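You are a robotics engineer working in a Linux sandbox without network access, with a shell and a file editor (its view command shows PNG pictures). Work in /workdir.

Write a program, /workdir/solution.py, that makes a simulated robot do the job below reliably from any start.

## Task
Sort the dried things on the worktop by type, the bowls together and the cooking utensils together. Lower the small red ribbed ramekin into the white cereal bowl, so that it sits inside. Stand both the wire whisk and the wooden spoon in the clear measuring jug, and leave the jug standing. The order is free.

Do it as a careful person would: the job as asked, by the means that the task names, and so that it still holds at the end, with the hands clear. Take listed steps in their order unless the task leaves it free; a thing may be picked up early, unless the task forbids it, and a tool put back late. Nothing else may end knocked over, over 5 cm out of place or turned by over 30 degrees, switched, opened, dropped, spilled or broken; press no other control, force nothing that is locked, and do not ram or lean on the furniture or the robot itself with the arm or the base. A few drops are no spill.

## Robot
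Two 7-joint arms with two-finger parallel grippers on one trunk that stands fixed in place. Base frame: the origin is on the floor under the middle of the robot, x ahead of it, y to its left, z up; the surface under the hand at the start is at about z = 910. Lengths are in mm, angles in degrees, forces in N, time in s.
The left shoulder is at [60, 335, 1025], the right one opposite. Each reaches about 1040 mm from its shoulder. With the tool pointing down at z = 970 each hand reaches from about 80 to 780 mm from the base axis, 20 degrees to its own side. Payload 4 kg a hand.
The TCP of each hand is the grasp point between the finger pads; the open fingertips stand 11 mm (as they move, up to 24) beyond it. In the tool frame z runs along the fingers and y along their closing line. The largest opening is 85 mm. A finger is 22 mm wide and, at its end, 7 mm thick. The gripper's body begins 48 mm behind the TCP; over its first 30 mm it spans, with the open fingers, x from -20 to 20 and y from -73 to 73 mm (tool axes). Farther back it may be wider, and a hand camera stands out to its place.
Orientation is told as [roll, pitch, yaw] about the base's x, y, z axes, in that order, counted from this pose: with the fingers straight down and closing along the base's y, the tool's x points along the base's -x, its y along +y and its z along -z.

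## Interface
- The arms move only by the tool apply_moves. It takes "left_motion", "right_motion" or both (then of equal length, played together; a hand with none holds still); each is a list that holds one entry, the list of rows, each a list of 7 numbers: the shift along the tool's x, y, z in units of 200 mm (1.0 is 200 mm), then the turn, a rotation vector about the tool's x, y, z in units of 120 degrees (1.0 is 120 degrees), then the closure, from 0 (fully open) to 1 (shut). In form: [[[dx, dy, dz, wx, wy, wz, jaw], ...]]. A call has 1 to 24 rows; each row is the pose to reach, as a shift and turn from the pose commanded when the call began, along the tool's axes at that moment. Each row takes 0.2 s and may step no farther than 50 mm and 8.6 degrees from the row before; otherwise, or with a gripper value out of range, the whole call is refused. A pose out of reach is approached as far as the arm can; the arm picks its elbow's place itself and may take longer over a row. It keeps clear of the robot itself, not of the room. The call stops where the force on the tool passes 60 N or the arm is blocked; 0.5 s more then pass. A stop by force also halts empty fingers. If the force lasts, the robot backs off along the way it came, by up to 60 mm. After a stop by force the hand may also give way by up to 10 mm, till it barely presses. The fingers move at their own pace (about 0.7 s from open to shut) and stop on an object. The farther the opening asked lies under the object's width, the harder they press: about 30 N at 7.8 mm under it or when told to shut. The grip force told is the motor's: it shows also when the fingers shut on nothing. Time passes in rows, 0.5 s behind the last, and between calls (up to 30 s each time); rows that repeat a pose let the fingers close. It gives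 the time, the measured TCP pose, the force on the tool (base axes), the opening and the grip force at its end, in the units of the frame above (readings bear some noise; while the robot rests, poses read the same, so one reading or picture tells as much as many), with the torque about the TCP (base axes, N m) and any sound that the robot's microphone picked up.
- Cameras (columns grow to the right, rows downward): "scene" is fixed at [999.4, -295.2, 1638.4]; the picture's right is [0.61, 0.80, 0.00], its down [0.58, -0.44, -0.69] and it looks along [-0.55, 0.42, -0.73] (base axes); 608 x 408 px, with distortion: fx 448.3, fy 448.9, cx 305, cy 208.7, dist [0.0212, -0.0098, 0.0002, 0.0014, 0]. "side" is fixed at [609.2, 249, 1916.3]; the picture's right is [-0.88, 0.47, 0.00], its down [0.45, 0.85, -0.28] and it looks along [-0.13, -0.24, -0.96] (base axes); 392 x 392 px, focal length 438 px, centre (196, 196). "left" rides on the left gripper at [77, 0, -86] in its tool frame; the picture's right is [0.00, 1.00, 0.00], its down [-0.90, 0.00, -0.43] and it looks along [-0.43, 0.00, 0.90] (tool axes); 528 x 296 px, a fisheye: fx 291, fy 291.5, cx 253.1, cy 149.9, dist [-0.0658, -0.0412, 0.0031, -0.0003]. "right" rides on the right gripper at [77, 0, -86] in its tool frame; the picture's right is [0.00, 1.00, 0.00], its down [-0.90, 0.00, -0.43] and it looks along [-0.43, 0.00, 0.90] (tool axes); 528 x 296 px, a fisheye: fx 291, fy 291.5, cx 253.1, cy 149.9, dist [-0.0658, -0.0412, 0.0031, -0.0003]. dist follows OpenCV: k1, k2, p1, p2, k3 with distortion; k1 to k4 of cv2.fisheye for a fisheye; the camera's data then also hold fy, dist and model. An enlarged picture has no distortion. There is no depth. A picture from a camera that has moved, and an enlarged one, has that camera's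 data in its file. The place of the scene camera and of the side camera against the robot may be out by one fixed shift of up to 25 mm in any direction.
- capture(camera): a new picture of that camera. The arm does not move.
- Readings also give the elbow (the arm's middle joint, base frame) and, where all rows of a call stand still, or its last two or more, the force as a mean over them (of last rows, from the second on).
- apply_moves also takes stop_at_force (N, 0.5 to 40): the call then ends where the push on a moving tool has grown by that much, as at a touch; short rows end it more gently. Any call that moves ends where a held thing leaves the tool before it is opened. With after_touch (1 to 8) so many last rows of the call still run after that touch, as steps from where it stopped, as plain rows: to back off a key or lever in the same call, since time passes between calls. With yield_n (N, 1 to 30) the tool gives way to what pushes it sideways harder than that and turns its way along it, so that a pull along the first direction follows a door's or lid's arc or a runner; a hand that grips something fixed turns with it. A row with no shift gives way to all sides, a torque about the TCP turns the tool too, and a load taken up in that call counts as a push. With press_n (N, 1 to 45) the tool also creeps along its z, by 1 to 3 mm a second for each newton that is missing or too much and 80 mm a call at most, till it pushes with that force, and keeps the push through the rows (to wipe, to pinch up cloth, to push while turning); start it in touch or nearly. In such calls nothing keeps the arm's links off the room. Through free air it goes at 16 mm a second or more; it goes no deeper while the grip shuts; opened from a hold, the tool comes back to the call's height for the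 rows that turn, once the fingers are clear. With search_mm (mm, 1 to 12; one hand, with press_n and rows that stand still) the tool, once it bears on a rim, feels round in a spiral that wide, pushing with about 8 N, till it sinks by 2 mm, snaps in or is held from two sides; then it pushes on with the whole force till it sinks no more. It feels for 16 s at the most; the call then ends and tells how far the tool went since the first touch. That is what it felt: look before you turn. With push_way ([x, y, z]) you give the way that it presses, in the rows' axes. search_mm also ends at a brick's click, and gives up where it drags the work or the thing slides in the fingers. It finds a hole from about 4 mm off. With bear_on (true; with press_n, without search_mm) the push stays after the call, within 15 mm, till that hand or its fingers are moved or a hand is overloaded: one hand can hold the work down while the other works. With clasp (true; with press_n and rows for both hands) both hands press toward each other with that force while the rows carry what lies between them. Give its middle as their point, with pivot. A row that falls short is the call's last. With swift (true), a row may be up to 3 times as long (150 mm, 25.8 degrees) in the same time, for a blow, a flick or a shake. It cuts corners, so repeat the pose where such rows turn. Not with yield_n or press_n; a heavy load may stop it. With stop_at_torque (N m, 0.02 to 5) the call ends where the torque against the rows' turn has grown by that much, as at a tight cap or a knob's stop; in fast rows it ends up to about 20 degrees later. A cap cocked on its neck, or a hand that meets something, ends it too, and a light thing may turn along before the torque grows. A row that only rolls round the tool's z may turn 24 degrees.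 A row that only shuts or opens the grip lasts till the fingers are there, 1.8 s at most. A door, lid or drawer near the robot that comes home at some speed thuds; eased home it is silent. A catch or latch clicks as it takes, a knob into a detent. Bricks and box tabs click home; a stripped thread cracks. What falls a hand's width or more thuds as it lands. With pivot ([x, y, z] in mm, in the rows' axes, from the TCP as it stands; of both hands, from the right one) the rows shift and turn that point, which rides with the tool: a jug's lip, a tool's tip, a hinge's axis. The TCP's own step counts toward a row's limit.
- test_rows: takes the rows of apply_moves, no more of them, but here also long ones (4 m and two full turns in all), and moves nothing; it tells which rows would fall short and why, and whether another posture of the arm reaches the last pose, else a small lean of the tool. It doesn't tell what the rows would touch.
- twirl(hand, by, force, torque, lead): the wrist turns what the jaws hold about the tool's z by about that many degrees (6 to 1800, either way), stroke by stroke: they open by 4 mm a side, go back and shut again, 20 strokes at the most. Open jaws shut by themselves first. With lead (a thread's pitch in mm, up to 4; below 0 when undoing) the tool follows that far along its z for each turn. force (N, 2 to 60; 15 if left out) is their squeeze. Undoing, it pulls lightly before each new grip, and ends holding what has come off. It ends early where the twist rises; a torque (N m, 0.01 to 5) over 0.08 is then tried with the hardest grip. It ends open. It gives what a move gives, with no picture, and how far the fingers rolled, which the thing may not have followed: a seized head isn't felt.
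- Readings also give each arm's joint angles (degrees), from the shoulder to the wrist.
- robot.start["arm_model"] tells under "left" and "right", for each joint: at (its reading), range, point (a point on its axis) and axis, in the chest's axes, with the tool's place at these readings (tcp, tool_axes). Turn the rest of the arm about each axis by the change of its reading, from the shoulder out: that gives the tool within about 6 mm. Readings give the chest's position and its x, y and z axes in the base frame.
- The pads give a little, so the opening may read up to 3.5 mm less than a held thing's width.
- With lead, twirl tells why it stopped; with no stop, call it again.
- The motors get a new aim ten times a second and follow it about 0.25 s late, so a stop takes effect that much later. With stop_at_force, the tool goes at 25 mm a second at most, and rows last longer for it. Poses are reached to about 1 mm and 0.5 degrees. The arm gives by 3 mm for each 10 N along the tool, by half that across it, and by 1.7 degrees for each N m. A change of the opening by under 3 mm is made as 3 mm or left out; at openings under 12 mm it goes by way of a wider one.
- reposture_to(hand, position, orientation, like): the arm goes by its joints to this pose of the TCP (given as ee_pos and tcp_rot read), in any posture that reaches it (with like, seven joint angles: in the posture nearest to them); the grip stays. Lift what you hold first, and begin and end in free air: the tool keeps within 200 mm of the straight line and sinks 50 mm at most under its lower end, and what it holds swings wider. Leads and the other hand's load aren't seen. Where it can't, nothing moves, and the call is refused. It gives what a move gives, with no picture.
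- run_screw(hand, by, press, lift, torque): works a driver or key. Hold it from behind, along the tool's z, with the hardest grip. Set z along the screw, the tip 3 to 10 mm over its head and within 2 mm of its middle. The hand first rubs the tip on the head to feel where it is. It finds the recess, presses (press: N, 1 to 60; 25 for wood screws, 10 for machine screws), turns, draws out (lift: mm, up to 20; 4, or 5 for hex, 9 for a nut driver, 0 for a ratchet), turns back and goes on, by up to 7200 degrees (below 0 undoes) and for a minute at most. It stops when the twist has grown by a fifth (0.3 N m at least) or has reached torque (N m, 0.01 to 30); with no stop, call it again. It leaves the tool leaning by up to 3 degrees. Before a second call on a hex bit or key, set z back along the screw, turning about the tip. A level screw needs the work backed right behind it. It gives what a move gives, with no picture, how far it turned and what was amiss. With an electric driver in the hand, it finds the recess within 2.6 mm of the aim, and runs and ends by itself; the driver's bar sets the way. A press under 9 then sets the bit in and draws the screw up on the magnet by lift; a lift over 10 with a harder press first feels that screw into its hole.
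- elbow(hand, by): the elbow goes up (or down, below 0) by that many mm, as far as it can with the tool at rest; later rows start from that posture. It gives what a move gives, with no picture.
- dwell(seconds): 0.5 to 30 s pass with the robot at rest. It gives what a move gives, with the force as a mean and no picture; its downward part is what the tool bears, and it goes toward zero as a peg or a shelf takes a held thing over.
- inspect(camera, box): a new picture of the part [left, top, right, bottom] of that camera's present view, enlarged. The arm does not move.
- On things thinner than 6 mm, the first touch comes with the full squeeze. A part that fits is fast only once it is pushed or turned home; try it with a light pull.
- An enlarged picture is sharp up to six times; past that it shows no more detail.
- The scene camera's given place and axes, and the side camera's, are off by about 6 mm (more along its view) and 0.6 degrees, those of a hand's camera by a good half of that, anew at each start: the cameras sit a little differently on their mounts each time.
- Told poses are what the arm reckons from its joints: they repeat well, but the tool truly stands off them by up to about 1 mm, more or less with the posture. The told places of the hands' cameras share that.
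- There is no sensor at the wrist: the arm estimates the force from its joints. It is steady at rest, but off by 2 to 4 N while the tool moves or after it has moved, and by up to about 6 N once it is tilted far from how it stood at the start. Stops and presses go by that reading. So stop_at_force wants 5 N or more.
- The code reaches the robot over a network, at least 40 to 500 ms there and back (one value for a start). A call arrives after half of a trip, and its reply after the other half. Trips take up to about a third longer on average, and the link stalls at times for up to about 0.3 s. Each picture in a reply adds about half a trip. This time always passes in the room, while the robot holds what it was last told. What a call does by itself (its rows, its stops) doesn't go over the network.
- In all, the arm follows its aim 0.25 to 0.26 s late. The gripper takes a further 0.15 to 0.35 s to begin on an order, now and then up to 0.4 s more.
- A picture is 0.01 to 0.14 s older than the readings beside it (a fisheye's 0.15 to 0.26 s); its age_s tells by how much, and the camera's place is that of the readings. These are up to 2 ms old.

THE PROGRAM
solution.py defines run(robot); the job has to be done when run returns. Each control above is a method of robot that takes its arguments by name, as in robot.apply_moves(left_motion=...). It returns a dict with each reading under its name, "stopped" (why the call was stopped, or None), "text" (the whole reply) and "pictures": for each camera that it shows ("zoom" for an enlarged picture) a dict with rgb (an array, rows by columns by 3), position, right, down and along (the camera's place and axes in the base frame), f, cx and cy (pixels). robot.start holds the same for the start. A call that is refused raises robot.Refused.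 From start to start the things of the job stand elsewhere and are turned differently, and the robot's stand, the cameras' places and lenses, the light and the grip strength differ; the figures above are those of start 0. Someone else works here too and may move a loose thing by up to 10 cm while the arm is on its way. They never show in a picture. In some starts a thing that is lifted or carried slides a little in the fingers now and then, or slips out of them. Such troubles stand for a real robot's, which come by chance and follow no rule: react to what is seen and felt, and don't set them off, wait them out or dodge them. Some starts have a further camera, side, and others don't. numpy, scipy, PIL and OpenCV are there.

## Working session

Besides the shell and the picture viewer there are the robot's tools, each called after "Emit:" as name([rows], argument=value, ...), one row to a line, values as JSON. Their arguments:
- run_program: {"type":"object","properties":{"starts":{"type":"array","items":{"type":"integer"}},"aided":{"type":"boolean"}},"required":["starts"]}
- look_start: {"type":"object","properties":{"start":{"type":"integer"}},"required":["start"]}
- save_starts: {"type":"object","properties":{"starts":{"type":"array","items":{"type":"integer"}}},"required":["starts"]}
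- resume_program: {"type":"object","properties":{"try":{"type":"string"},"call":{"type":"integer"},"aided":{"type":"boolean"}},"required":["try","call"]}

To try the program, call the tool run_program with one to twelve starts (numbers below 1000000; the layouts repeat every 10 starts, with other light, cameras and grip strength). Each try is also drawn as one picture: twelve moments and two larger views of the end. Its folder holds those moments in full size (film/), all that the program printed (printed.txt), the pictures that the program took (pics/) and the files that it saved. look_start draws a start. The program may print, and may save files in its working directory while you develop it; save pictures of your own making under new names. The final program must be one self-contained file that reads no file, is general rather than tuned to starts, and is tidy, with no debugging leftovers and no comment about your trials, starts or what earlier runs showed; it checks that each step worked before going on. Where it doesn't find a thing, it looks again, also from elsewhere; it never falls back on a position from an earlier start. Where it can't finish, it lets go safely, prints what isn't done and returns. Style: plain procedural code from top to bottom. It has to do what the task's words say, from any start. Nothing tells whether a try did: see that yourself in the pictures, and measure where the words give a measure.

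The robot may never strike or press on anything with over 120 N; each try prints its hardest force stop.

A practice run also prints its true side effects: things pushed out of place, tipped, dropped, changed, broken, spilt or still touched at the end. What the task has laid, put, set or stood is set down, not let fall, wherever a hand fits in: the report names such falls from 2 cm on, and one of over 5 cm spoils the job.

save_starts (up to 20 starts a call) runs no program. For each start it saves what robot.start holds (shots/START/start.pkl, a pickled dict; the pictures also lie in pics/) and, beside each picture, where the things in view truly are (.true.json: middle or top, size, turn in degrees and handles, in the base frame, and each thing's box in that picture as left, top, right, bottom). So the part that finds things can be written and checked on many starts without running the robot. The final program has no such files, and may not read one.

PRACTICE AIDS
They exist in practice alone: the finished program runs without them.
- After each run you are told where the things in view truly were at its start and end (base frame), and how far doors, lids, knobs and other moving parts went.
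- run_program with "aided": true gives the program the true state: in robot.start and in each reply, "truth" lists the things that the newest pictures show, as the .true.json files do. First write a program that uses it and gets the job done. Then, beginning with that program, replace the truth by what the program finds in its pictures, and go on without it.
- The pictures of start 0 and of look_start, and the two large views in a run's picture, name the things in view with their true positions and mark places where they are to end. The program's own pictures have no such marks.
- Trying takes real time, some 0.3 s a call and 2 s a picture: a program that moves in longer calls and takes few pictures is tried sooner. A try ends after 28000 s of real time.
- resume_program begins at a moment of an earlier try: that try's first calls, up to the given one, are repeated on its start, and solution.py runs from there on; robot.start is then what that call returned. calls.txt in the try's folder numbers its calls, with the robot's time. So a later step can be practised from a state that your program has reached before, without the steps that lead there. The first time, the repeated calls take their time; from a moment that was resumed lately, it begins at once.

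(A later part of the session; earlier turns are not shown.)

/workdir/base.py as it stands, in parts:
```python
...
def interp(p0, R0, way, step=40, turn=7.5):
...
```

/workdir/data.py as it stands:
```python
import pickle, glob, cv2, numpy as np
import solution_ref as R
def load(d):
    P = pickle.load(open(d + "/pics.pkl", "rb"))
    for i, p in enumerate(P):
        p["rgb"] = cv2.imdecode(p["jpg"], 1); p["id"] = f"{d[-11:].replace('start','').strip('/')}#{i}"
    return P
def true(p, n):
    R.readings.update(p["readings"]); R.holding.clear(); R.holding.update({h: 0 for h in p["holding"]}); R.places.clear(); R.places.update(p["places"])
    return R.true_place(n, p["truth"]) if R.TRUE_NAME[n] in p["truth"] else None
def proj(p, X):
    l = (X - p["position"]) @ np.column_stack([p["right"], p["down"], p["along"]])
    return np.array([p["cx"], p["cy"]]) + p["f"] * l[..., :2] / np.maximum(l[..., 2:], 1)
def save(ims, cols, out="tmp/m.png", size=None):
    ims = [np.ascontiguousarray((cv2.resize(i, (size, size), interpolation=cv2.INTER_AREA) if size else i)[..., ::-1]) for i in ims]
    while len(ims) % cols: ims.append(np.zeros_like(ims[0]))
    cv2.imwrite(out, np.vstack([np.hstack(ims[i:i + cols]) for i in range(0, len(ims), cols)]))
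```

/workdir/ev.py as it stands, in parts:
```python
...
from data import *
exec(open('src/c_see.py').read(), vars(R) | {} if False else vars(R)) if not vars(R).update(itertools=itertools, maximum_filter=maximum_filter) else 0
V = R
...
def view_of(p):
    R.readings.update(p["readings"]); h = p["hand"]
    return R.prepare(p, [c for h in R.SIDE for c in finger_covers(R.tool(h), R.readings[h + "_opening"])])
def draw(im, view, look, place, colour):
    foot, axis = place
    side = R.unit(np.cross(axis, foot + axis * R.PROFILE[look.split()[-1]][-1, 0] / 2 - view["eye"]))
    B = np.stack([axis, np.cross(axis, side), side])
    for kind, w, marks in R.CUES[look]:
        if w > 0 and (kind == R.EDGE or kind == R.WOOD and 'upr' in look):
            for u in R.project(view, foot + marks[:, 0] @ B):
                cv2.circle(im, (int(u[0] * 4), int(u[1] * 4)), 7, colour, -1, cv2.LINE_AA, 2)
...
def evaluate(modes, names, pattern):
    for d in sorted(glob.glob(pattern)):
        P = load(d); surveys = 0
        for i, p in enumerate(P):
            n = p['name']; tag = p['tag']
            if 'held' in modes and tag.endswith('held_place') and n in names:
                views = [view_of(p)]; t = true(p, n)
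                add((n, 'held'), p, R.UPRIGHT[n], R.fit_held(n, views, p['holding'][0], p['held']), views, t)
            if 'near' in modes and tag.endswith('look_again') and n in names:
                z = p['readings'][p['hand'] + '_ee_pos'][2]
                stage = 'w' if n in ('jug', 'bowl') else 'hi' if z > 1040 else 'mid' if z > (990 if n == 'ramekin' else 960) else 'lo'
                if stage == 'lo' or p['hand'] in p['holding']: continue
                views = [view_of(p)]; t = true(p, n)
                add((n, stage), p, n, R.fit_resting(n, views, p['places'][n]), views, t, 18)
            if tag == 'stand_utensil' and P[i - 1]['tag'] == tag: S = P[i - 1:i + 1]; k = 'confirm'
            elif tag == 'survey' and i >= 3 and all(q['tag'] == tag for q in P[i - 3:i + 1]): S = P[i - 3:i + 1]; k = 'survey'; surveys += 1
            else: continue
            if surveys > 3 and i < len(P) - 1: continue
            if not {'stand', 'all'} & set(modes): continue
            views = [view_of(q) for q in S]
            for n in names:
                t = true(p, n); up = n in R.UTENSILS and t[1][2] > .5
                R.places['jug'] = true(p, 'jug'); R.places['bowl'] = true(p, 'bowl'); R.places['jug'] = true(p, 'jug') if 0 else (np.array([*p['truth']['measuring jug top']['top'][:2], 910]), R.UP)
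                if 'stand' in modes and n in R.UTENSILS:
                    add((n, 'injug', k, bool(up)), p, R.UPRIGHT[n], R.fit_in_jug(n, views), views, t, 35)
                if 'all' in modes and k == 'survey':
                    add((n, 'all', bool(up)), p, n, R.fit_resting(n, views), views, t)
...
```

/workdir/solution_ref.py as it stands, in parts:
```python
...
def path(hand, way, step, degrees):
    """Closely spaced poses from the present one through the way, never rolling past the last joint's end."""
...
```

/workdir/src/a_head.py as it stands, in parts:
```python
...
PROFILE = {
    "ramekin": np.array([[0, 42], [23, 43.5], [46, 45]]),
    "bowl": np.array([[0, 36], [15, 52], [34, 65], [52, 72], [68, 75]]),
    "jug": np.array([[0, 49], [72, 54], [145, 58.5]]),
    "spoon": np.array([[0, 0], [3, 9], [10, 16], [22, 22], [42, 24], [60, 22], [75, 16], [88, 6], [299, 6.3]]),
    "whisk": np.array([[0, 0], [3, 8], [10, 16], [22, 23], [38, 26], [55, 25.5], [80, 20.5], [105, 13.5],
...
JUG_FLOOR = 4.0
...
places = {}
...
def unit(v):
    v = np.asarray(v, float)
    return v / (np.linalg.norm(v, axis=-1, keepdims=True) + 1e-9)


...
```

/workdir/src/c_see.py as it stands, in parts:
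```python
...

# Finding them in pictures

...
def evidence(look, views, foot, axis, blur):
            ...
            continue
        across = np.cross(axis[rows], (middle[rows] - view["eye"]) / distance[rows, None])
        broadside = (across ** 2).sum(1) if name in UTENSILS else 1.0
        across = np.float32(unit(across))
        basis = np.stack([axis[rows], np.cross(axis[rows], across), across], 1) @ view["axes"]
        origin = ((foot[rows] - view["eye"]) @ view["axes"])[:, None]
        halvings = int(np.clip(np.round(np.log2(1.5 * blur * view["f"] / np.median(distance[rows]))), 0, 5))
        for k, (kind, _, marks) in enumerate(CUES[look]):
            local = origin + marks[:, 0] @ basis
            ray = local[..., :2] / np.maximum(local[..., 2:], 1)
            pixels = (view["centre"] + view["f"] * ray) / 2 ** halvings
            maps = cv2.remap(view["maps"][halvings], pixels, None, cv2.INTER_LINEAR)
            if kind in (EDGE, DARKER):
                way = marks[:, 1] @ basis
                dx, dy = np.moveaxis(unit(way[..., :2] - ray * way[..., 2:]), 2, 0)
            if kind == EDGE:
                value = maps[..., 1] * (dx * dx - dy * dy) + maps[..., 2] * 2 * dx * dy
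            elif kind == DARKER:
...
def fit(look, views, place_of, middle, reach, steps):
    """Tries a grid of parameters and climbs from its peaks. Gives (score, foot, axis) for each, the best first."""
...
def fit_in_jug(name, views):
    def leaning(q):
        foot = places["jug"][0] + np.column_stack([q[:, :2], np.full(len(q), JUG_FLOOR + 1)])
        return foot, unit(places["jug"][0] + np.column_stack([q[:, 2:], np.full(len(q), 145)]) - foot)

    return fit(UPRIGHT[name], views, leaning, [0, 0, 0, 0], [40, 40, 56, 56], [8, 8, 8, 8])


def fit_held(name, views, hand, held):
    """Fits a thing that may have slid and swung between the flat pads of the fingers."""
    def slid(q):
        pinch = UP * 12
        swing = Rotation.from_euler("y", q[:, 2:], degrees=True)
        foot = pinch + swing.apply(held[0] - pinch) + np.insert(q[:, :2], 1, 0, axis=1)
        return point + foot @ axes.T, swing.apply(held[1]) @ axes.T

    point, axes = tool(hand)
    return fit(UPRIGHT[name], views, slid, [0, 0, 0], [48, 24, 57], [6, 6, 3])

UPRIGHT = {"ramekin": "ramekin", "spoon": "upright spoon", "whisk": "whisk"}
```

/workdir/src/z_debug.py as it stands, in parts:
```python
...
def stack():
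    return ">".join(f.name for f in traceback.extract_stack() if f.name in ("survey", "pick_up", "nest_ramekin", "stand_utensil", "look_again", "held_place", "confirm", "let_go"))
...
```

View /workdir/tmp/m.png

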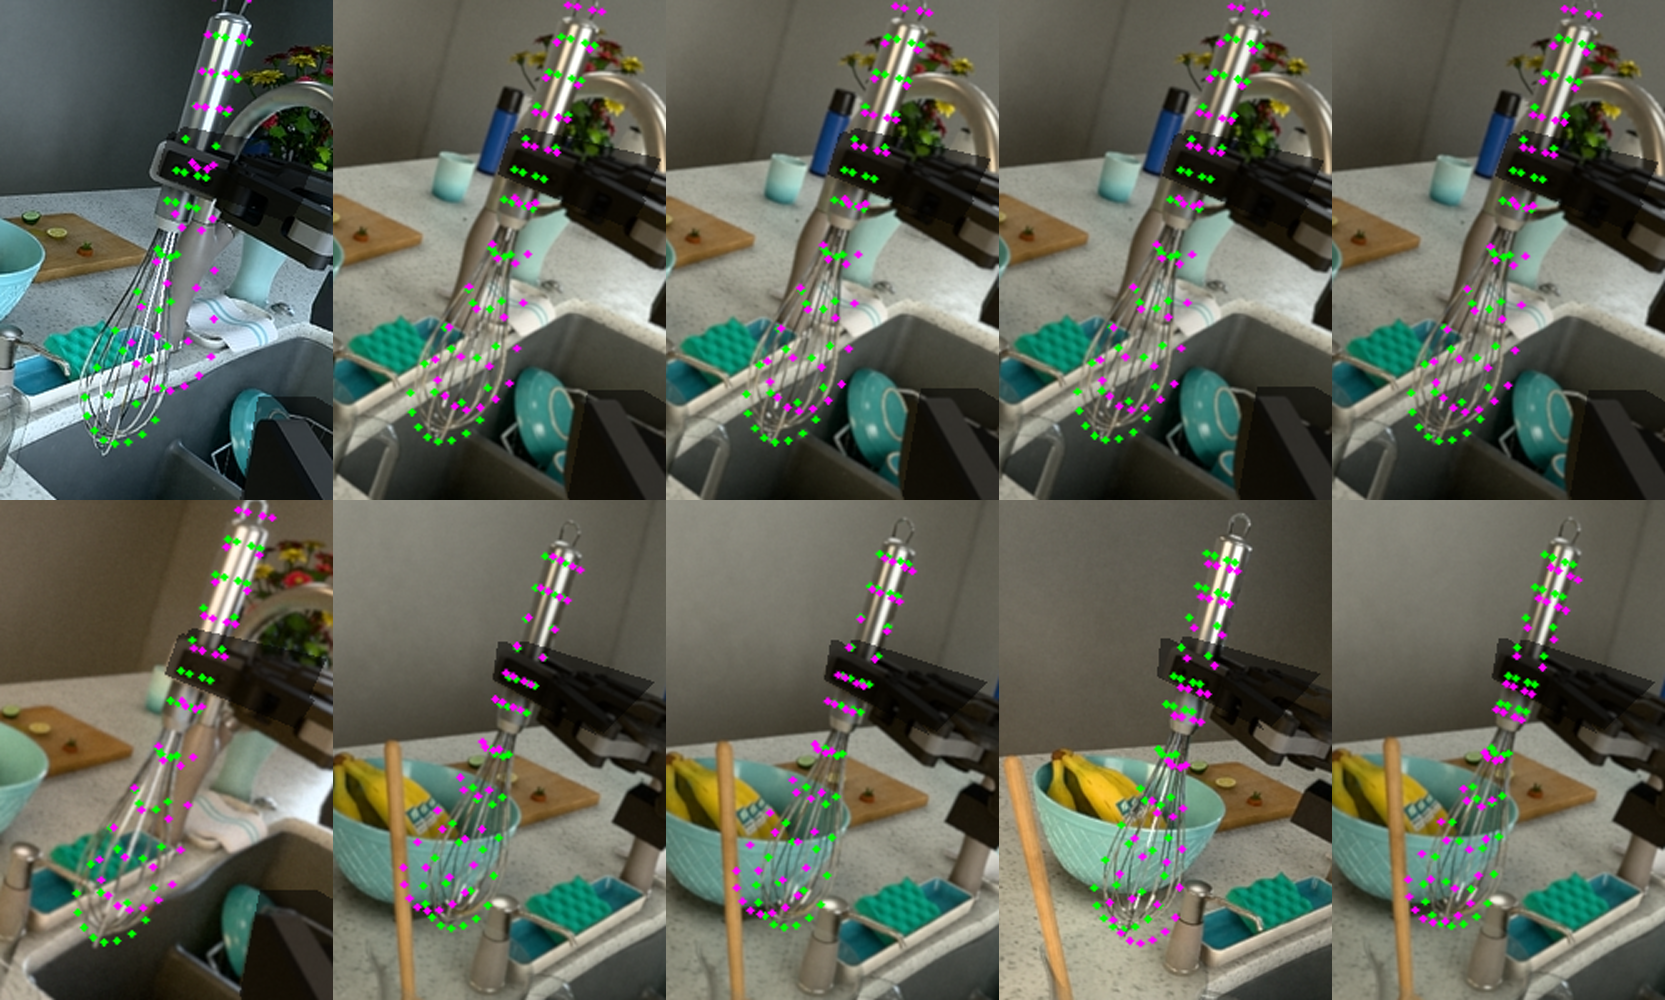

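```bash
cd /workdir && python3 - <<'EOF'
s=open('src/c_see.py').read()
j=s.index('# Finding them in pictures')
head='''

# What the things look like: lines of marks, each (along the axis, towards the camera, sideways)

def ring(s, radius, first=0, last=360):
    a = np.radians(np.linspace(first, last, int(np.radians(last - first) * radius / 6) + 2))
    return np.column_stack([np.full_like(a, s), radius * np.cos(a), radius * np.sin(a)])


def flank(name, first, last, share=0.0, out=0.0):
    """A line along a thing, at this share of its radius and so much farther out."""
    s = np.linspace(first, last, abs(last - first) // 4 + 2)
    return np.column_stack([s, 0 * s, share * np.interp(s, *PROFILE[name].T) + out])


def flanks(name, first, last, *shares, out=0.0):
    return [flank(name, first, last, side * share, side * out) for share in shares for side in (-1, 1)]


def cue(kind, weight, *lines):
    """The middles and directions of the lines' pieces. A negative weight tells what should not be there."""
    marks = np.concatenate([np.stack([(a[1:] + a[:-1]) / 2, a[1:] - a[:-1]], 1) for a in lines])
    return kind, weight, np.float32(marks)


EDGE, DARKER, RED, WOOD, PALE = range(5)
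JUG_LEFT, JUG_FOOT, JUG_RIGHT = flank("jug", 132, 0, -1), ring(0, 49, -90, 90), flank("jug", 0, 132, 1)
SPOON_SHAFT = [cue(EDGE, 1, *flanks("spoon", 89, 299, 1)),
               cue(WOOD, -0.4, *flanks("spoon", 89, 299, 1, out=11))]
WHISK_HANDLE = [cue(EDGE, 1, *flanks("whisk", 218, 246, 0.9, 0.4)),
                cue(EDGE, 0.7, *flanks("whisk", 246, 272, 0.9, 0.4)),
                cue(EDGE, -1, *flanks("whisk", 279, 305, 0.9)),
                cue(WOOD, -3, *flanks("whisk", 166, 274, 0.5))]
CUES = {
    "ramekin": [cue(EDGE, 1, ring(45, 44)), cue(RED, 1, ring(42, 44)), cue(RED, -1, ring(46, 18))],
    "bowl": [cue(EDGE, 1, ring(67, 74, 0, 180)), cue(EDGE, 1, ring(67, 74, 180, 360)), cue(PALE, 1, ring(68, 62))],
    "jug": [cue(EDGE, 1, JUG_LEFT), cue(EDGE, 1, JUG_FOOT), cue(EDGE, 1, JUG_RIGHT), cue(EDGE, 0.4, ring(144, 58)),
            cue(DARKER, 0.7, JUG_LEFT, JUG_RIGHT), cue(DARKER, 1, JUG_FOOT),
            cue(PALE, 1.5, ring(0, 35), ring(0, 62, -80, 80))],
    "spoon": [*SPOON_SHAFT,
              cue(EDGE, 1, *flanks("spoon", 0, 88, 1)),
              cue(WOOD, 0.7, flank("spoon", 0, 299), *flanks("spoon", 15, 70, 0.6))],
    "upright spoon": [*SPOON_SHAFT,
                      cue(WOOD, 1, flank("spoon", 0, 299)),
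                      cue(WOOD, 0.4, flank("spoon", 0, 18), flank("spoon", 281, 299)),
                      cue(WOOD, -0.4, flank("spoon", -20, -2), flank("spoon", 301, 319))],
    "whisk": [*WHISK_HANDLE,
              cue(EDGE, 1, *flanks("whisk", 166, 218, 0.9, 0.4)),
              cue(EDGE, 0.7, *flanks("whisk", 0, 38, 1)),
              cue(EDGE, 1.5, *flanks("whisk", 35, 160, 0.9, 0.4)),
              cue(EDGE, -0.5, *flanks("whisk", 140, 160, 0, out=11)),
              cue(EDGE, -1, *flanks("whisk", 60, 280, 1, out=16), flank("whisk", -45, -8))],
    "upright whisk": [*WHISK_HANDLE,
                      cue(EDGE, 0.4, *flanks("whisk", 0, 38, 1)),
                      cue(EDGE, 1, *flanks("whisk", 35, 100, 0.9, 0.4)),
                      cue(EDGE, 1, *flanks("whisk", 100, 160, 0.9, 0.4)),
                      cue(EDGE, -1, *flanks("whisk", 60, 280, 1, out=10))],
}


'''
s=head+s[j:]
s=s.replace('''            local = origin + marks[:, 0] @ basis
''','''            marks = marks[::int(blur ** 2 / 5 + 1)]
            local = origin + marks[:, 0] @ basis
''').replace('"whisk": "whisk"}','"whisk": "upright whisk"}')
open('src/c_see.py','w').write(s)
EOF
time (python3 ev.py held,near,stand whisk > tmp/o1 & python3 ev.py all whisk > tmp/o2; wait); cat tmp/o1 tmp/o2
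```

```text
whisk held 30 T [0.44 0.45 0.5 ] ratio 1.11 err [ 8. 15. 16.] tip [ 8. 15. 16.] F [0.29 0.35 0.4 ]
      006_21#36 T 0.45 [0.77 0.49 0.03 0.   0.25 0.29 0.55 0.18] F 0.40 [0.7  0.52 0.   0.   0.12 0.17 0.57 0.08] [43. 15. 13.]
whisk hi 20 T [0.52 0.54 0.58] ratio 1.39 err [ 5.  9. 12.] tip [ 4.  9. 12.] F [0.33 0.37 0.38]
      006_20#23 T 0.52 [0.86 0.83 0.2  0.   0.85 0.42 0.61 0.24 0.08] F 0.38 [0.55 0.23 0.   0.   0.82 0.14 0.55 0.5  0.05] [37. -0. -0.]
whisk injug confirm False 12 F [0.33 0.37 0.38]
      006_13#18 T 0.00 None F 0.38 [0.77 0.47 0.09 0.   0.17 0.35 0.59 0.3 ] [220. -47. -25.]
whisk injug confirm True 11 T [0.4  0.42 0.47] ratio 1.19 err [16. 22. 23.] tip [16. 22. 23.] F [0.32 0.33 0.43]
      006_13#27 T 0.51 [0.83 0.66 0.   0.01 0.31 0.43 0.6  0.02] F 0.43 [0.68 0.7  0.   0.01 0.22 0.36 0.46 0.02] [ 2. -7.  0.]
whisk injug survey False 19 F [0.25 0.27 0.27]
      006_17#62 T 0.00 None F 0.27 [0.41 0.27 0.   0.2  0.4  0.31 0.52 0.08] [231.  64. -25.]
whisk injug survey True 11 T [0.   0.24 0.25] ratio 0.00 err [ 26. 216. 229.] tip [20. 88. 94.] F [0.27 0.29 0.29]
      006_15#41 T 0.00 None F 0.28 [0.5  0.56 0.   0.   0.16 0.36 0.42 0.12] [14. 14.  1.]
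whisk mid 19 T [0.31 0.41 0.5 ] ratio 1.20 err [ 6. 10. 16.] tip [ 5.  8. 12.] F [0.32 0.4  0.41]
      006_15#20 T 0.31 [0.68 0.65 0.   0.   0.57 0.   0.52 0.   0.  ] F 0.26 [0.51 0.01 0.01 0.   0.59 0.   0.27 0.   0.  ] [-35. -21.  -0.]
whisk all False 19 T [0.5  0.53 0.55] ratio 1.10 err [ 6. 10. 11.] tip [ 5. 10. 11.] F [0.44 0.47 0.48]
      006_21#16 T 0.53 [0.81 0.77 0.06 0.   0.82 0.53 0.54 0.42 0.02] F 0.48 [0.69 0.59 0.01 0.15 0.64 0.76 0.65 0.58 0.17] [ -0. 130.  -0.]
whisk all True 11 F [0.41 0.42 0.43]
      006_21#45 T 0.00 None F 0.43 [0.6  0.42 0.   0.01 0.63 0.16 0.44 0.15 0.08] [-469.  478.   29.]
real	3m9.366s
user	6m4.251s
sys	0m1.271s
```

```bash
cd /workdir && cat > tmp/v6.py <<'EOF'
import sys; sys.path.insert(0,'/workdir')
from ev import *
out=[]; one=[]
for d in sorted(glob.glob('runs/006_*')):
  P=load(d)
  for i,p in enumerate(P):
    if p['tag']=='stand_utensil' and P[i-1]['tag']==p['tag']:
        S=P[i-1:i+1]; vs=[view_of(q) for q in S]; t=true(p,'whisk'); j=true(p,'jug'); R.places['jug']=j
        r=R.fit_in_jug('whisk',vs); r1=R.fit_in_jug('whisk',vs[1:])
        pair=[]
        for q,v in zip(S,vs):
            im=q['rgb'].copy(); draw(im,v,'upright whisk',r[0][1:],(255,0,255)); pair.append(cv2.resize(im[40:470,60:490],(330,330),interpolation=3))
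        out.append((t[1][2]>.5,r[0][0],np.hstack(pair))); one.append((t[1][2]>.5,r1[0][0]))
print(sorted(round(float(o[1]),2) for o in one if o[0]),sorted(round(float(o[1]),2) for o in one if not o[0]))
neg=sorted([o for o in out if not o[0]],key=lambda o:-o[1])[:3]; pos=sorted([o for o in out if o[0]],key=lambda o:o[1])[:3]
save([x[2] for a in zip(neg,pos) for x in a],2)
EOF
python3 tmp/v6.py
```

```text
[0.44, 0.46, 0.47, 0.51, 0.51, 0.52, 0.53, 0.53, 0.53, 0.55, 0.56] [0.24, 0.26, 0.27, 0.28, 0.29, 0.31, 0.32, 0.33, 0.33, 0.33, 0.38, 0.41]
```

View /workdir/tmp/m.png

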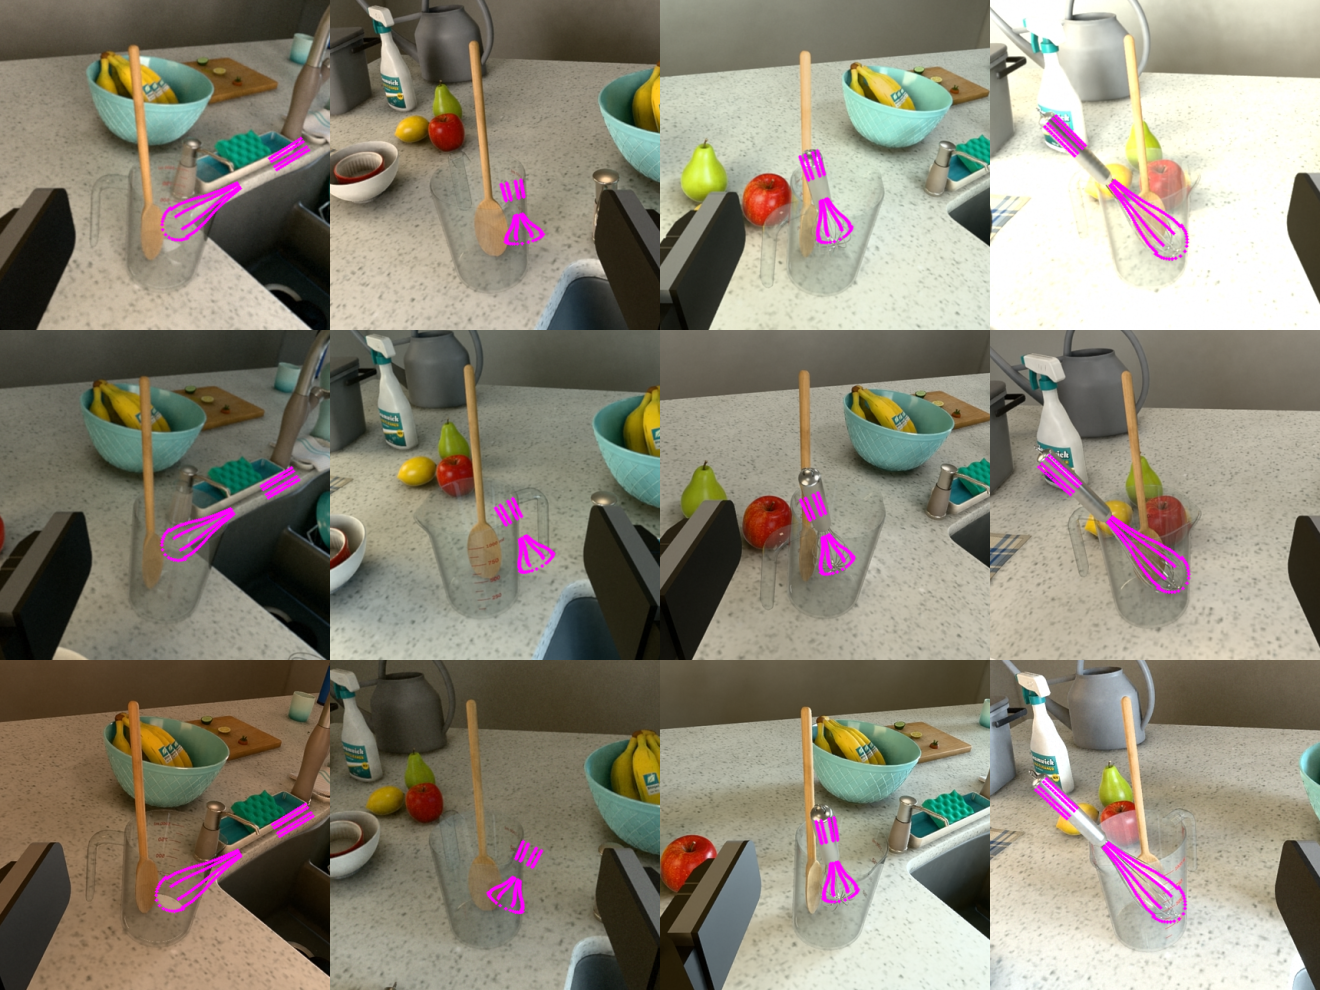

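```bash
cd /workdir && python3 - <<'EOF'
s=open('src/c_see.py').read()
s=s.replace('''    def leaning(q):
        foot = places["jug"][0] + np.column_stack([q[:, :2], np.full(len(q), JUG_FLOOR + 1)])
        return foot, unit(places["jug"][0] + np.column_stack([q[:, 2:], np.full(len(q), 145)]) - foot)

    return fit(UPRIGHT[name], views, leaning, [0, 0, 0, 0], [40, 40, 56, 56], [8, 8, 8, 8])
''','''    """Fits a utensil that reaches from the jug's floor out through its mouth."""
    def inside(q, radius, height):
        q = q / np.maximum(np.linalg.norm(q, axis=1, keepdims=True) / radius, 1)
        return places["jug"][0] + np.insert(q, 2, height, axis=1)

    def leaning(q):
        foot = inside(q[:, :2], 46, JUG_FLOOR + 1)
        return foot, unit(inside(q[:, 2:], 62, 145) - foot)

    return fit("upright " + name, views, leaning, [0, 0, 0, 0], [40, 40, 56, 56], [8, 8, 8, 8])
''')
s=s.replace('''fit(UPRIGHT[name], views, slid''','''fit("upright " + name, views, slid''')
s=s[:s.index('\nUPRIGHT =')]
s=s.replace('''    "bowl": [cue(EDGE, 1, ring(67''','''    "upright ramekin": [cue(EDGE, 1, ring(45, 44)),
                        cue(EDGE, 1, ring(1, 41, -80, 80), *flanks("ramekin", 3, 43, 1)),
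                        cue(RED, 1, ring(10, 42, -70, 70), ring(34, 44, -70, 70)),
                        cue(RED, -1, ring(46, 30))],
    "bowl": [cue(EDGE, 1, ring(67''')
s=s.replace('''                      cue(EDGE, 0.4, *flanks("whisk", 0, 38, 1)),''','''                      cue(EDGE, 0.4, *flanks("whisk", 166, 218, 0.9, 0.4)),
                      cue(EDGE, 0.4, *flanks("whisk", 0, 38, 1)),''')
open('src/c_see.py','w').write(s)
e=open('ev.py').read()
e=e.replace("R.UPRIGHT[n]","'upright ' + n")
open('ev.py','w').write(e)
EOF
time (python3 ev.py held,near,stand,all spoon > tmp/o1 & (python3 ev.py all,near ramekin,bowl,jug; python3 ev.py held,stand whisk) > tmp/o2; wait); cat tmp/o1 tmp/o2 | grep -v "^    "
```

```text
spoon all False 14 T [0.61 0.62 0.7 ] ratio 1.46 err [5. 7. 8.] tip [5. 7. 8.] F [0.42 0.47 0.48]
spoon all True 16 F [0.4  0.42 0.42]
spoon held 24 T [0.65 0.67 0.71] ratio 1.14 err [ 6.  9. 10.] tip [ 6.  9. 10.] F [0.4  0.53 0.58]
spoon hi 15 T [0.59 0.61 0.65] ratio 1.44 err [ 6.  8. 11.] tip [ 6.  8. 11.] F [0.38 0.42 0.42]
spoon injug confirm True 23 T [0.47 0.59 0.66] ratio 1.27 err [ 8. 10. 11.] tip [ 6.  9. 10.] F [0.35 0.47 0.5 ]
spoon injug survey False 14 F [0.13 0.14 0.15]
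spoon injug survey True 16 T [0.36 0.45 0.49] ratio 1.26 err [ 8. 15. 17.] tip [ 3. 12. 16.] F [0.31 0.36 0.4 ]
spoon mid 16 T [0.48 0.52 0.56] ratio 1.00 err [ 6. 12. 36.] tip [ 6. 12. 36.] F [0.38 0.43 0.49]
bowl all False 30 T [0.51 0.54 0.61] ratio 1.22 err [ 5. 12. 21.] tip [ 5. 12. 21.] F [0.37 0.4  0.42]
jug all False 30 T [0.44 0.45 0.54] ratio 1.08 err [2. 6. 9.] tip [2. 6. 9.] F [0.36 0.4  0.46]
jug w 54 T [0.55 0.58 0.6 ] ratio 1.17 err [ 6.  7. 10.] tip [ 6.  7. 10.] F [0.38 0.44 0.5 ]
ramekin all False 30 T [0.5  0.53 0.62] ratio 1.76 err [3. 5. 8.] tip [3. 5. 8.] F [0.27 0.29 0.29]
ramekin hi 16 T [0.55 0.64 0.75] ratio 2.17 err [3. 6. 6.] tip [3. 6. 6.] F [0.21 0.23 0.31]
ramekin mid 21 T [0.   0.49 0.61] ratio 0.00 err [ 4.  6. 51.] tip [ 4.  6. 51.] F [0.23 0.27 0.62]
whisk held 30 T [0.43 0.44 0.48] ratio 1.10 err [ 8. 13. 16.] tip [ 8. 13. 16.] F [0.3  0.38 0.4 ]
whisk injug confirm False 12 F [0.3  0.34 0.35]
whisk injug confirm True 11 T [0.41 0.43 0.48] ratio 1.28 err [16. 22. 23.] tip [16. 22. 23.] F [0.32 0.34 0.38]
whisk injug survey False 19 F [0.23 0.27 0.27]
whisk injug survey True 11 T [0.22 0.23 0.26] ratio 0.85 err [ 22. 156. 175.] tip [20. 77. 81.] F [0.25 0.26 0.3 ]
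real	3m32.990s
user	6m34.108s
sys	0m1.869s
```

```bash
cd /workdir && ls && wc -l src/* && cat src/a_head.py src/b_arm.py
```

```text
aided1.py
base.py
data.py
ev.py
ev1.py
ev2.py
ev3.py
mont.py
pics
runs
shots
showp.py
solution.py
solution_ref.py
src
src_v2
start0
tmp
troubles.py
vis0.py
vis1.py
   90 src/a_head.py
  158 src/b_arm.py
  209 src/c_see.py
   41 src/c_truth.py
  289 src/d_job.py
   57 src/z_debug.py
  844 total
"""Nests the ramekin in the cereal bowl and stands the spoon and the whisk in the measuring jug.

Lengths are in mm and angles in degrees. A tool pose is (point, 3x3 axes). The place of a thing is
(foot, axis): the middle of a vessel's underside and its up direction, or the tip of a utensil's
head and the direction towards its handle.
"""
import cv2
import numpy as np
from scipy.spatial.transform import Rotation

TOP = 910.0
UP = np.array([0.0, 0.0, 1.0])
SIDE = {"left": 1, "right": -1}
OTHER = {"left": "right", "right": "left"}
SHOULDER = {hand: np.array([60.0, 335.0 * side, 1025.0]) for hand, side in SIDE.items()}
UPPER_ARM, FOREARM, WRIST = 420.0, 315.0, 310.0
FINGERTIP = 24.0
EYE = np.array([77.0, 0.0, -86.0])
EYE_AXES = np.array([[0, 1, 0], [-0.902, 0, -0.432], [-0.432, 0, 0.902]]).T

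# Outlines: radius against distance along the axis.
PROFILE = {
    "ramekin": np.array([[0, 42], [23, 43.5], [46, 45]]),
    "bowl": np.array([[0, 36], [15, 52], [34, 65], [52, 72], [68, 75]]),
    "jug": np.array([[0, 49], [72, 54], [145, 58.5]]),
    "spoon": np.array([[0, 0], [3, 9], [10, 16], [22, 22], [42, 24], [60, 22], [75, 16], [88, 6], [299, 6.3]]),
    "whisk": np.array([[0, 0], [3, 8], [10, 16], [22, 23], [38, 26], [55, 25.5], [80, 20.5], [105, 13.5],
                       [130, 8.5], [160, 4.5], [166, 9.5], [220, 9.5], [274, 9.5]]),
}
UTENSILS = ("spoon", "whisk")
HOME = {"ramekin": "bowl", "spoon": "jug", "whisk": "jug"}
LYING = {"spoon": (7.0, 0.0), "whisk": (30.0, -4.2)}  # height of the tip and slope, lying on the top
GRIP_AT = {"spoon": 180.0, "whisk": 200.0}
GRIP_WIDTH = {"ramekin": (3.0, 13.0), "spoon": (8.0, 16.0), "whisk": (16.0, 24.0)}
JUG_FLOOR = 4.0
BOWL_SEAT = 15.0

readings = {}
jaws = {"left": 0.0, "right": 0.0}
places = {}
holding = {}


# Geometry

def unit(v):
    v = np.asarray(v, float)
    return v / (np.linalg.norm(v, axis=-1, keepdims=True) + 1e-9)


def level(angle):
    """The horizontal direction, or directions, with this heading."""
    a = np.radians(angle)
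    return np.stack([np.cos(a), np.sin(a), np.zeros_like(a)], -1)


def heading(v):
    return np.degrees(np.arctan2(v[1], v[0]))


def wrap(angle):
    return (angle + 180) % 360 - 180


def angle_between(a, b):
    return np.degrees(np.arccos(np.clip(unit(a) @ unit(b), -1, 1)))


def apart(a, b):
    """Horizontal distance."""
    return np.linalg.norm((a - b)[..., :2], axis=-1)


def turn(axis, angle):
    return Rotation.from_rotvec(unit(axis) * angle, degrees=True).as_matrix()


def turn_vector(a, b):
    """The turn from axes a to axes b, told in a."""
    return Rotation.from_matrix(a.T @ b).as_rotvec(degrees=True)


def frame(z, x):
    """Axes with this z, and x as near to the given one as it can be."""
    y = unit(np.cross(z, x))
    return np.column_stack([np.cross(y, unit(z)), y, unit(z)])


def raised(pose, by):
    return pose[0] + UP * by, pose[1]


# Moving the arms

def tool(hand):
    turned = Rotation.from_euler("xyz", readings[hand + "_tcp_rot"], degrees=True).as_matrix()
    return np.array(readings[hand + "_ee_pos"], float), turned @ np.diag([-1.0, 1.0, -1.0])


def outward(hand, point):
    return heading(point - SHOULDER[hand])


def unrolled(hand, point, z):
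    """The tool's axes for pointing along z with the last joint near the middle of its range."""
    return turn(np.cross(-UP, z), angle_between(-UP, z)) @ frame(-UP, level(outward(hand, point)))


def roll_of(hand, pose):
    return heading(unrolled(hand, pose[0], pose[1][:, 2]).T @ pose[1][:, 0])


def posture(hand, pose):
    """Joint angles near to those that give this pose with the elbow up, or None if it is out of reach."""
    span = pose[0] - WRIST * pose[1][:, 2] - SHOULDER[hand]
    length = np.linalg.norm(span)
    if not 275 < length < 722:
        return None
    lift = np.degrees(np.arccos((UPPER_ARM ** 2 + length ** 2 - FOREARM ** 2) / (2 * UPPER_ARM * length)))
    across = np.cross(UP, level(heading(span)))
    upper = turn(across, -lift) @ unit(span)
    fore = span - UPPER_ARM * upper
    if angle_between(fore, pose[1][:, 2]) > 113:
        return None
    pitch = np.degrees(np.arctan2(np.cross(unit(fore), pose[1][:, 2]) @ across, unit(fore) @ pose[1][:, 2]))
    return [-SIDE[hand] * heading(span), angle_between(UP, span) - lift, 0, angle_between(upper, fore), 0, pitch,
            np.clip(SIDE[hand] * roll_of(hand, pose), -170, 170)]


def path(hand, way, step, degrees):
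    """Closely spaced poses from the present one through the way, never rolling past the last joint's end."""
    start = tool(hand)
    roll = roll_of(hand, start)
    joint = SIDE[hand] * readings[hand + "_joint angles"][6]
    if abs(roll) > 120 and abs(joint) > 120:
        roll = joint + wrap(roll - joint)
    poses = []
    for goal in way:
        change = roll_of(hand, goal) - roll
        if abs(wrap(change)) < 40 and abs(roll + wrap(change)) < 190:
            change = wrap(change)
        z, z_goal = start[1][:, 2], goal[1][:, 2]
        count, excess = 1, 1.0
        while excess >= 1:
            count = int(np.ceil(count * excess))
            leg = []
            for t in np.linspace(0, 1, count + 1):
                point = start[0] + (goal[0] - start[0]) * t
                pointing = turn(np.cross(z, z_goal), angle_between(z, z_goal) * t) @ z
                leg.append((point, unrolled(hand, point, pointing) @ turn(UP, roll + change * t)))
            excess = max([abs(change) / count / 90] + [
                max(np.linalg.norm(b[0] - a[0]) / step, np.linalg.norm(turn_vector(a[1], b[1])) / degrees)
                for a, b in zip(leg, leg[1:])]) * 1.001
        poses += leg[1:]
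        start, roll = goal, roll + change
    return poses


def play(robot, hand, poses, **options):
    """One call that runs through these poses. Gives the reason why it was stopped, if it was."""
    point, axes = tool(hand)
    rows = [np.r_[axes.T @ (p - point) / 200, turn_vector(axes, a) / 120, jaws[hand]].tolist() for p, a in poses]
    readings.update(robot.apply_moves(**{hand + "_motion": [rows]}, **options))
    return readings["stopped"]


def arrived(hand, pose):
    point, axes = tool(hand)
    return np.linalg.norm(point - pose[0]) < 6 and np.linalg.norm(turn_vector(axes, pose[1])) < 2.5


def move(robot, hand, way, step=35.0, degrees=7.0):
    poses = path(hand, way, step, degrees)
    for part in np.array_split(np.arange(len(poses)), np.ceil(len(poses) / 24)):
        stopped = play(robot, hand, [poses[i] for i in part])
        if stopped:
            raise RuntimeError(stopped)
    if not arrived(hand, way[-1]):
        play(robot, hand, path(hand, way[-1:], step, degrees)[:24])
        if not arrived(hand, way[-1]):
            raise RuntimeError(f"the {hand} hand fell short")


def feel(robot, hand, goal, force=6.0):
    """Goes slowly towards the goal until something is touched. Gives the distance that is left."""
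    stopped = play(robot, hand, path(hand, [goal], 10.0, 3.0)[:24], stop_at_force=force)
    if stopped and "as was asked" not in stopped:
        raise RuntimeError(stopped)
    return np.linalg.norm(tool(hand)[0] - goal[0])


def set_opening(robot, hand, opening):
    jaws[hand] = 1 - opening / 85
    play(robot, hand, [tool(hand)])
    return readings[hand + "_opening"]


def swing_to(robot, hand, pose):
    """Takes an empty hand through free air to the pose, by its joints and into the elbow-up posture."""
    like = posture(hand, pose)
    if like is None:
        raise RuntimeError(f"the {hand} hand cannot reach there")
    angles = Rotation.from_matrix(pose[1] @ np.diag([-1.0, 1.0, -1.0])).as_euler("xyz", degrees=True)
    try:
        readings.update(robot.reposture_to(hand=hand, position=pose[0].tolist(), orientation=angles.tolist(),
                                           like=[float(q) for q in like]))
    except robot.Refused:
        move(robot, hand, [pose])
    if not arrived(hand, pose):
        move(robot, hand, [pose])


def park(robot, hand):
    point = np.array([340.0, 390.0 * SIDE[hand], 1270.0])
    pose = point, unrolled(hand, point, unit(0.5 * level(outward(hand, point)) - UP))
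    if not arrived(hand, pose):
        swing_to(robot, hand, pose)


def aimed(eye, target):
    """The tool pose that has the hand's camera at eye, upright and looking at the target."""
    along = unit(target - eye)
    down = frame(along, -UP - 0.3 * level(0))[:, 0]
    axes = np.column_stack([np.cross(down, along), down, along]) @ np.linalg.inv(EYE_AXES)
    axes = frame(axes[:, 2], axes[:, 0])
    return eye - axes @ EYE, axes


def clearance(poses, opening, ignore=(), load=()):
    """The least gap between the hand, with the balls of its load, and the known things."""
    half = opening / 2
    balls = [[0, 0, -63, 24], [77, 0, -102, 24], [0, 0, -120, 40], [30, 0, -180, 65], [0, 0, -245, 48],
             [0, 0, -310, 55], *load]
    for side in (-1, 1):
        balls += [[0, side * (half + 1), 12, 11], [0, side * (half + 17), -25, 16], [0, side * 45, -63, 24]]
    balls = np.array(balls, float)
    centres = np.array([point + balls[:, :3] @ axes.T for point, axes in poses])
    least = np.inf
    for name, (foot, axis) in places.items():
        if name in ignore:
            continue
        discs = [[130, 102], [145, 72]] if name == "jug" else PROFILE[name]
        for s, radius in discs:
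            middle = foot + s * axis + UP * radius * (1 - abs(axis[2]))
            beside = np.maximum(apart(centres, middle) - radius, 0)
            above = np.maximum(centres[..., 2] - middle[2], 0)
            least = min(least, (np.hypot(beside, above) - balls[:, 3]).min())
    return least
```

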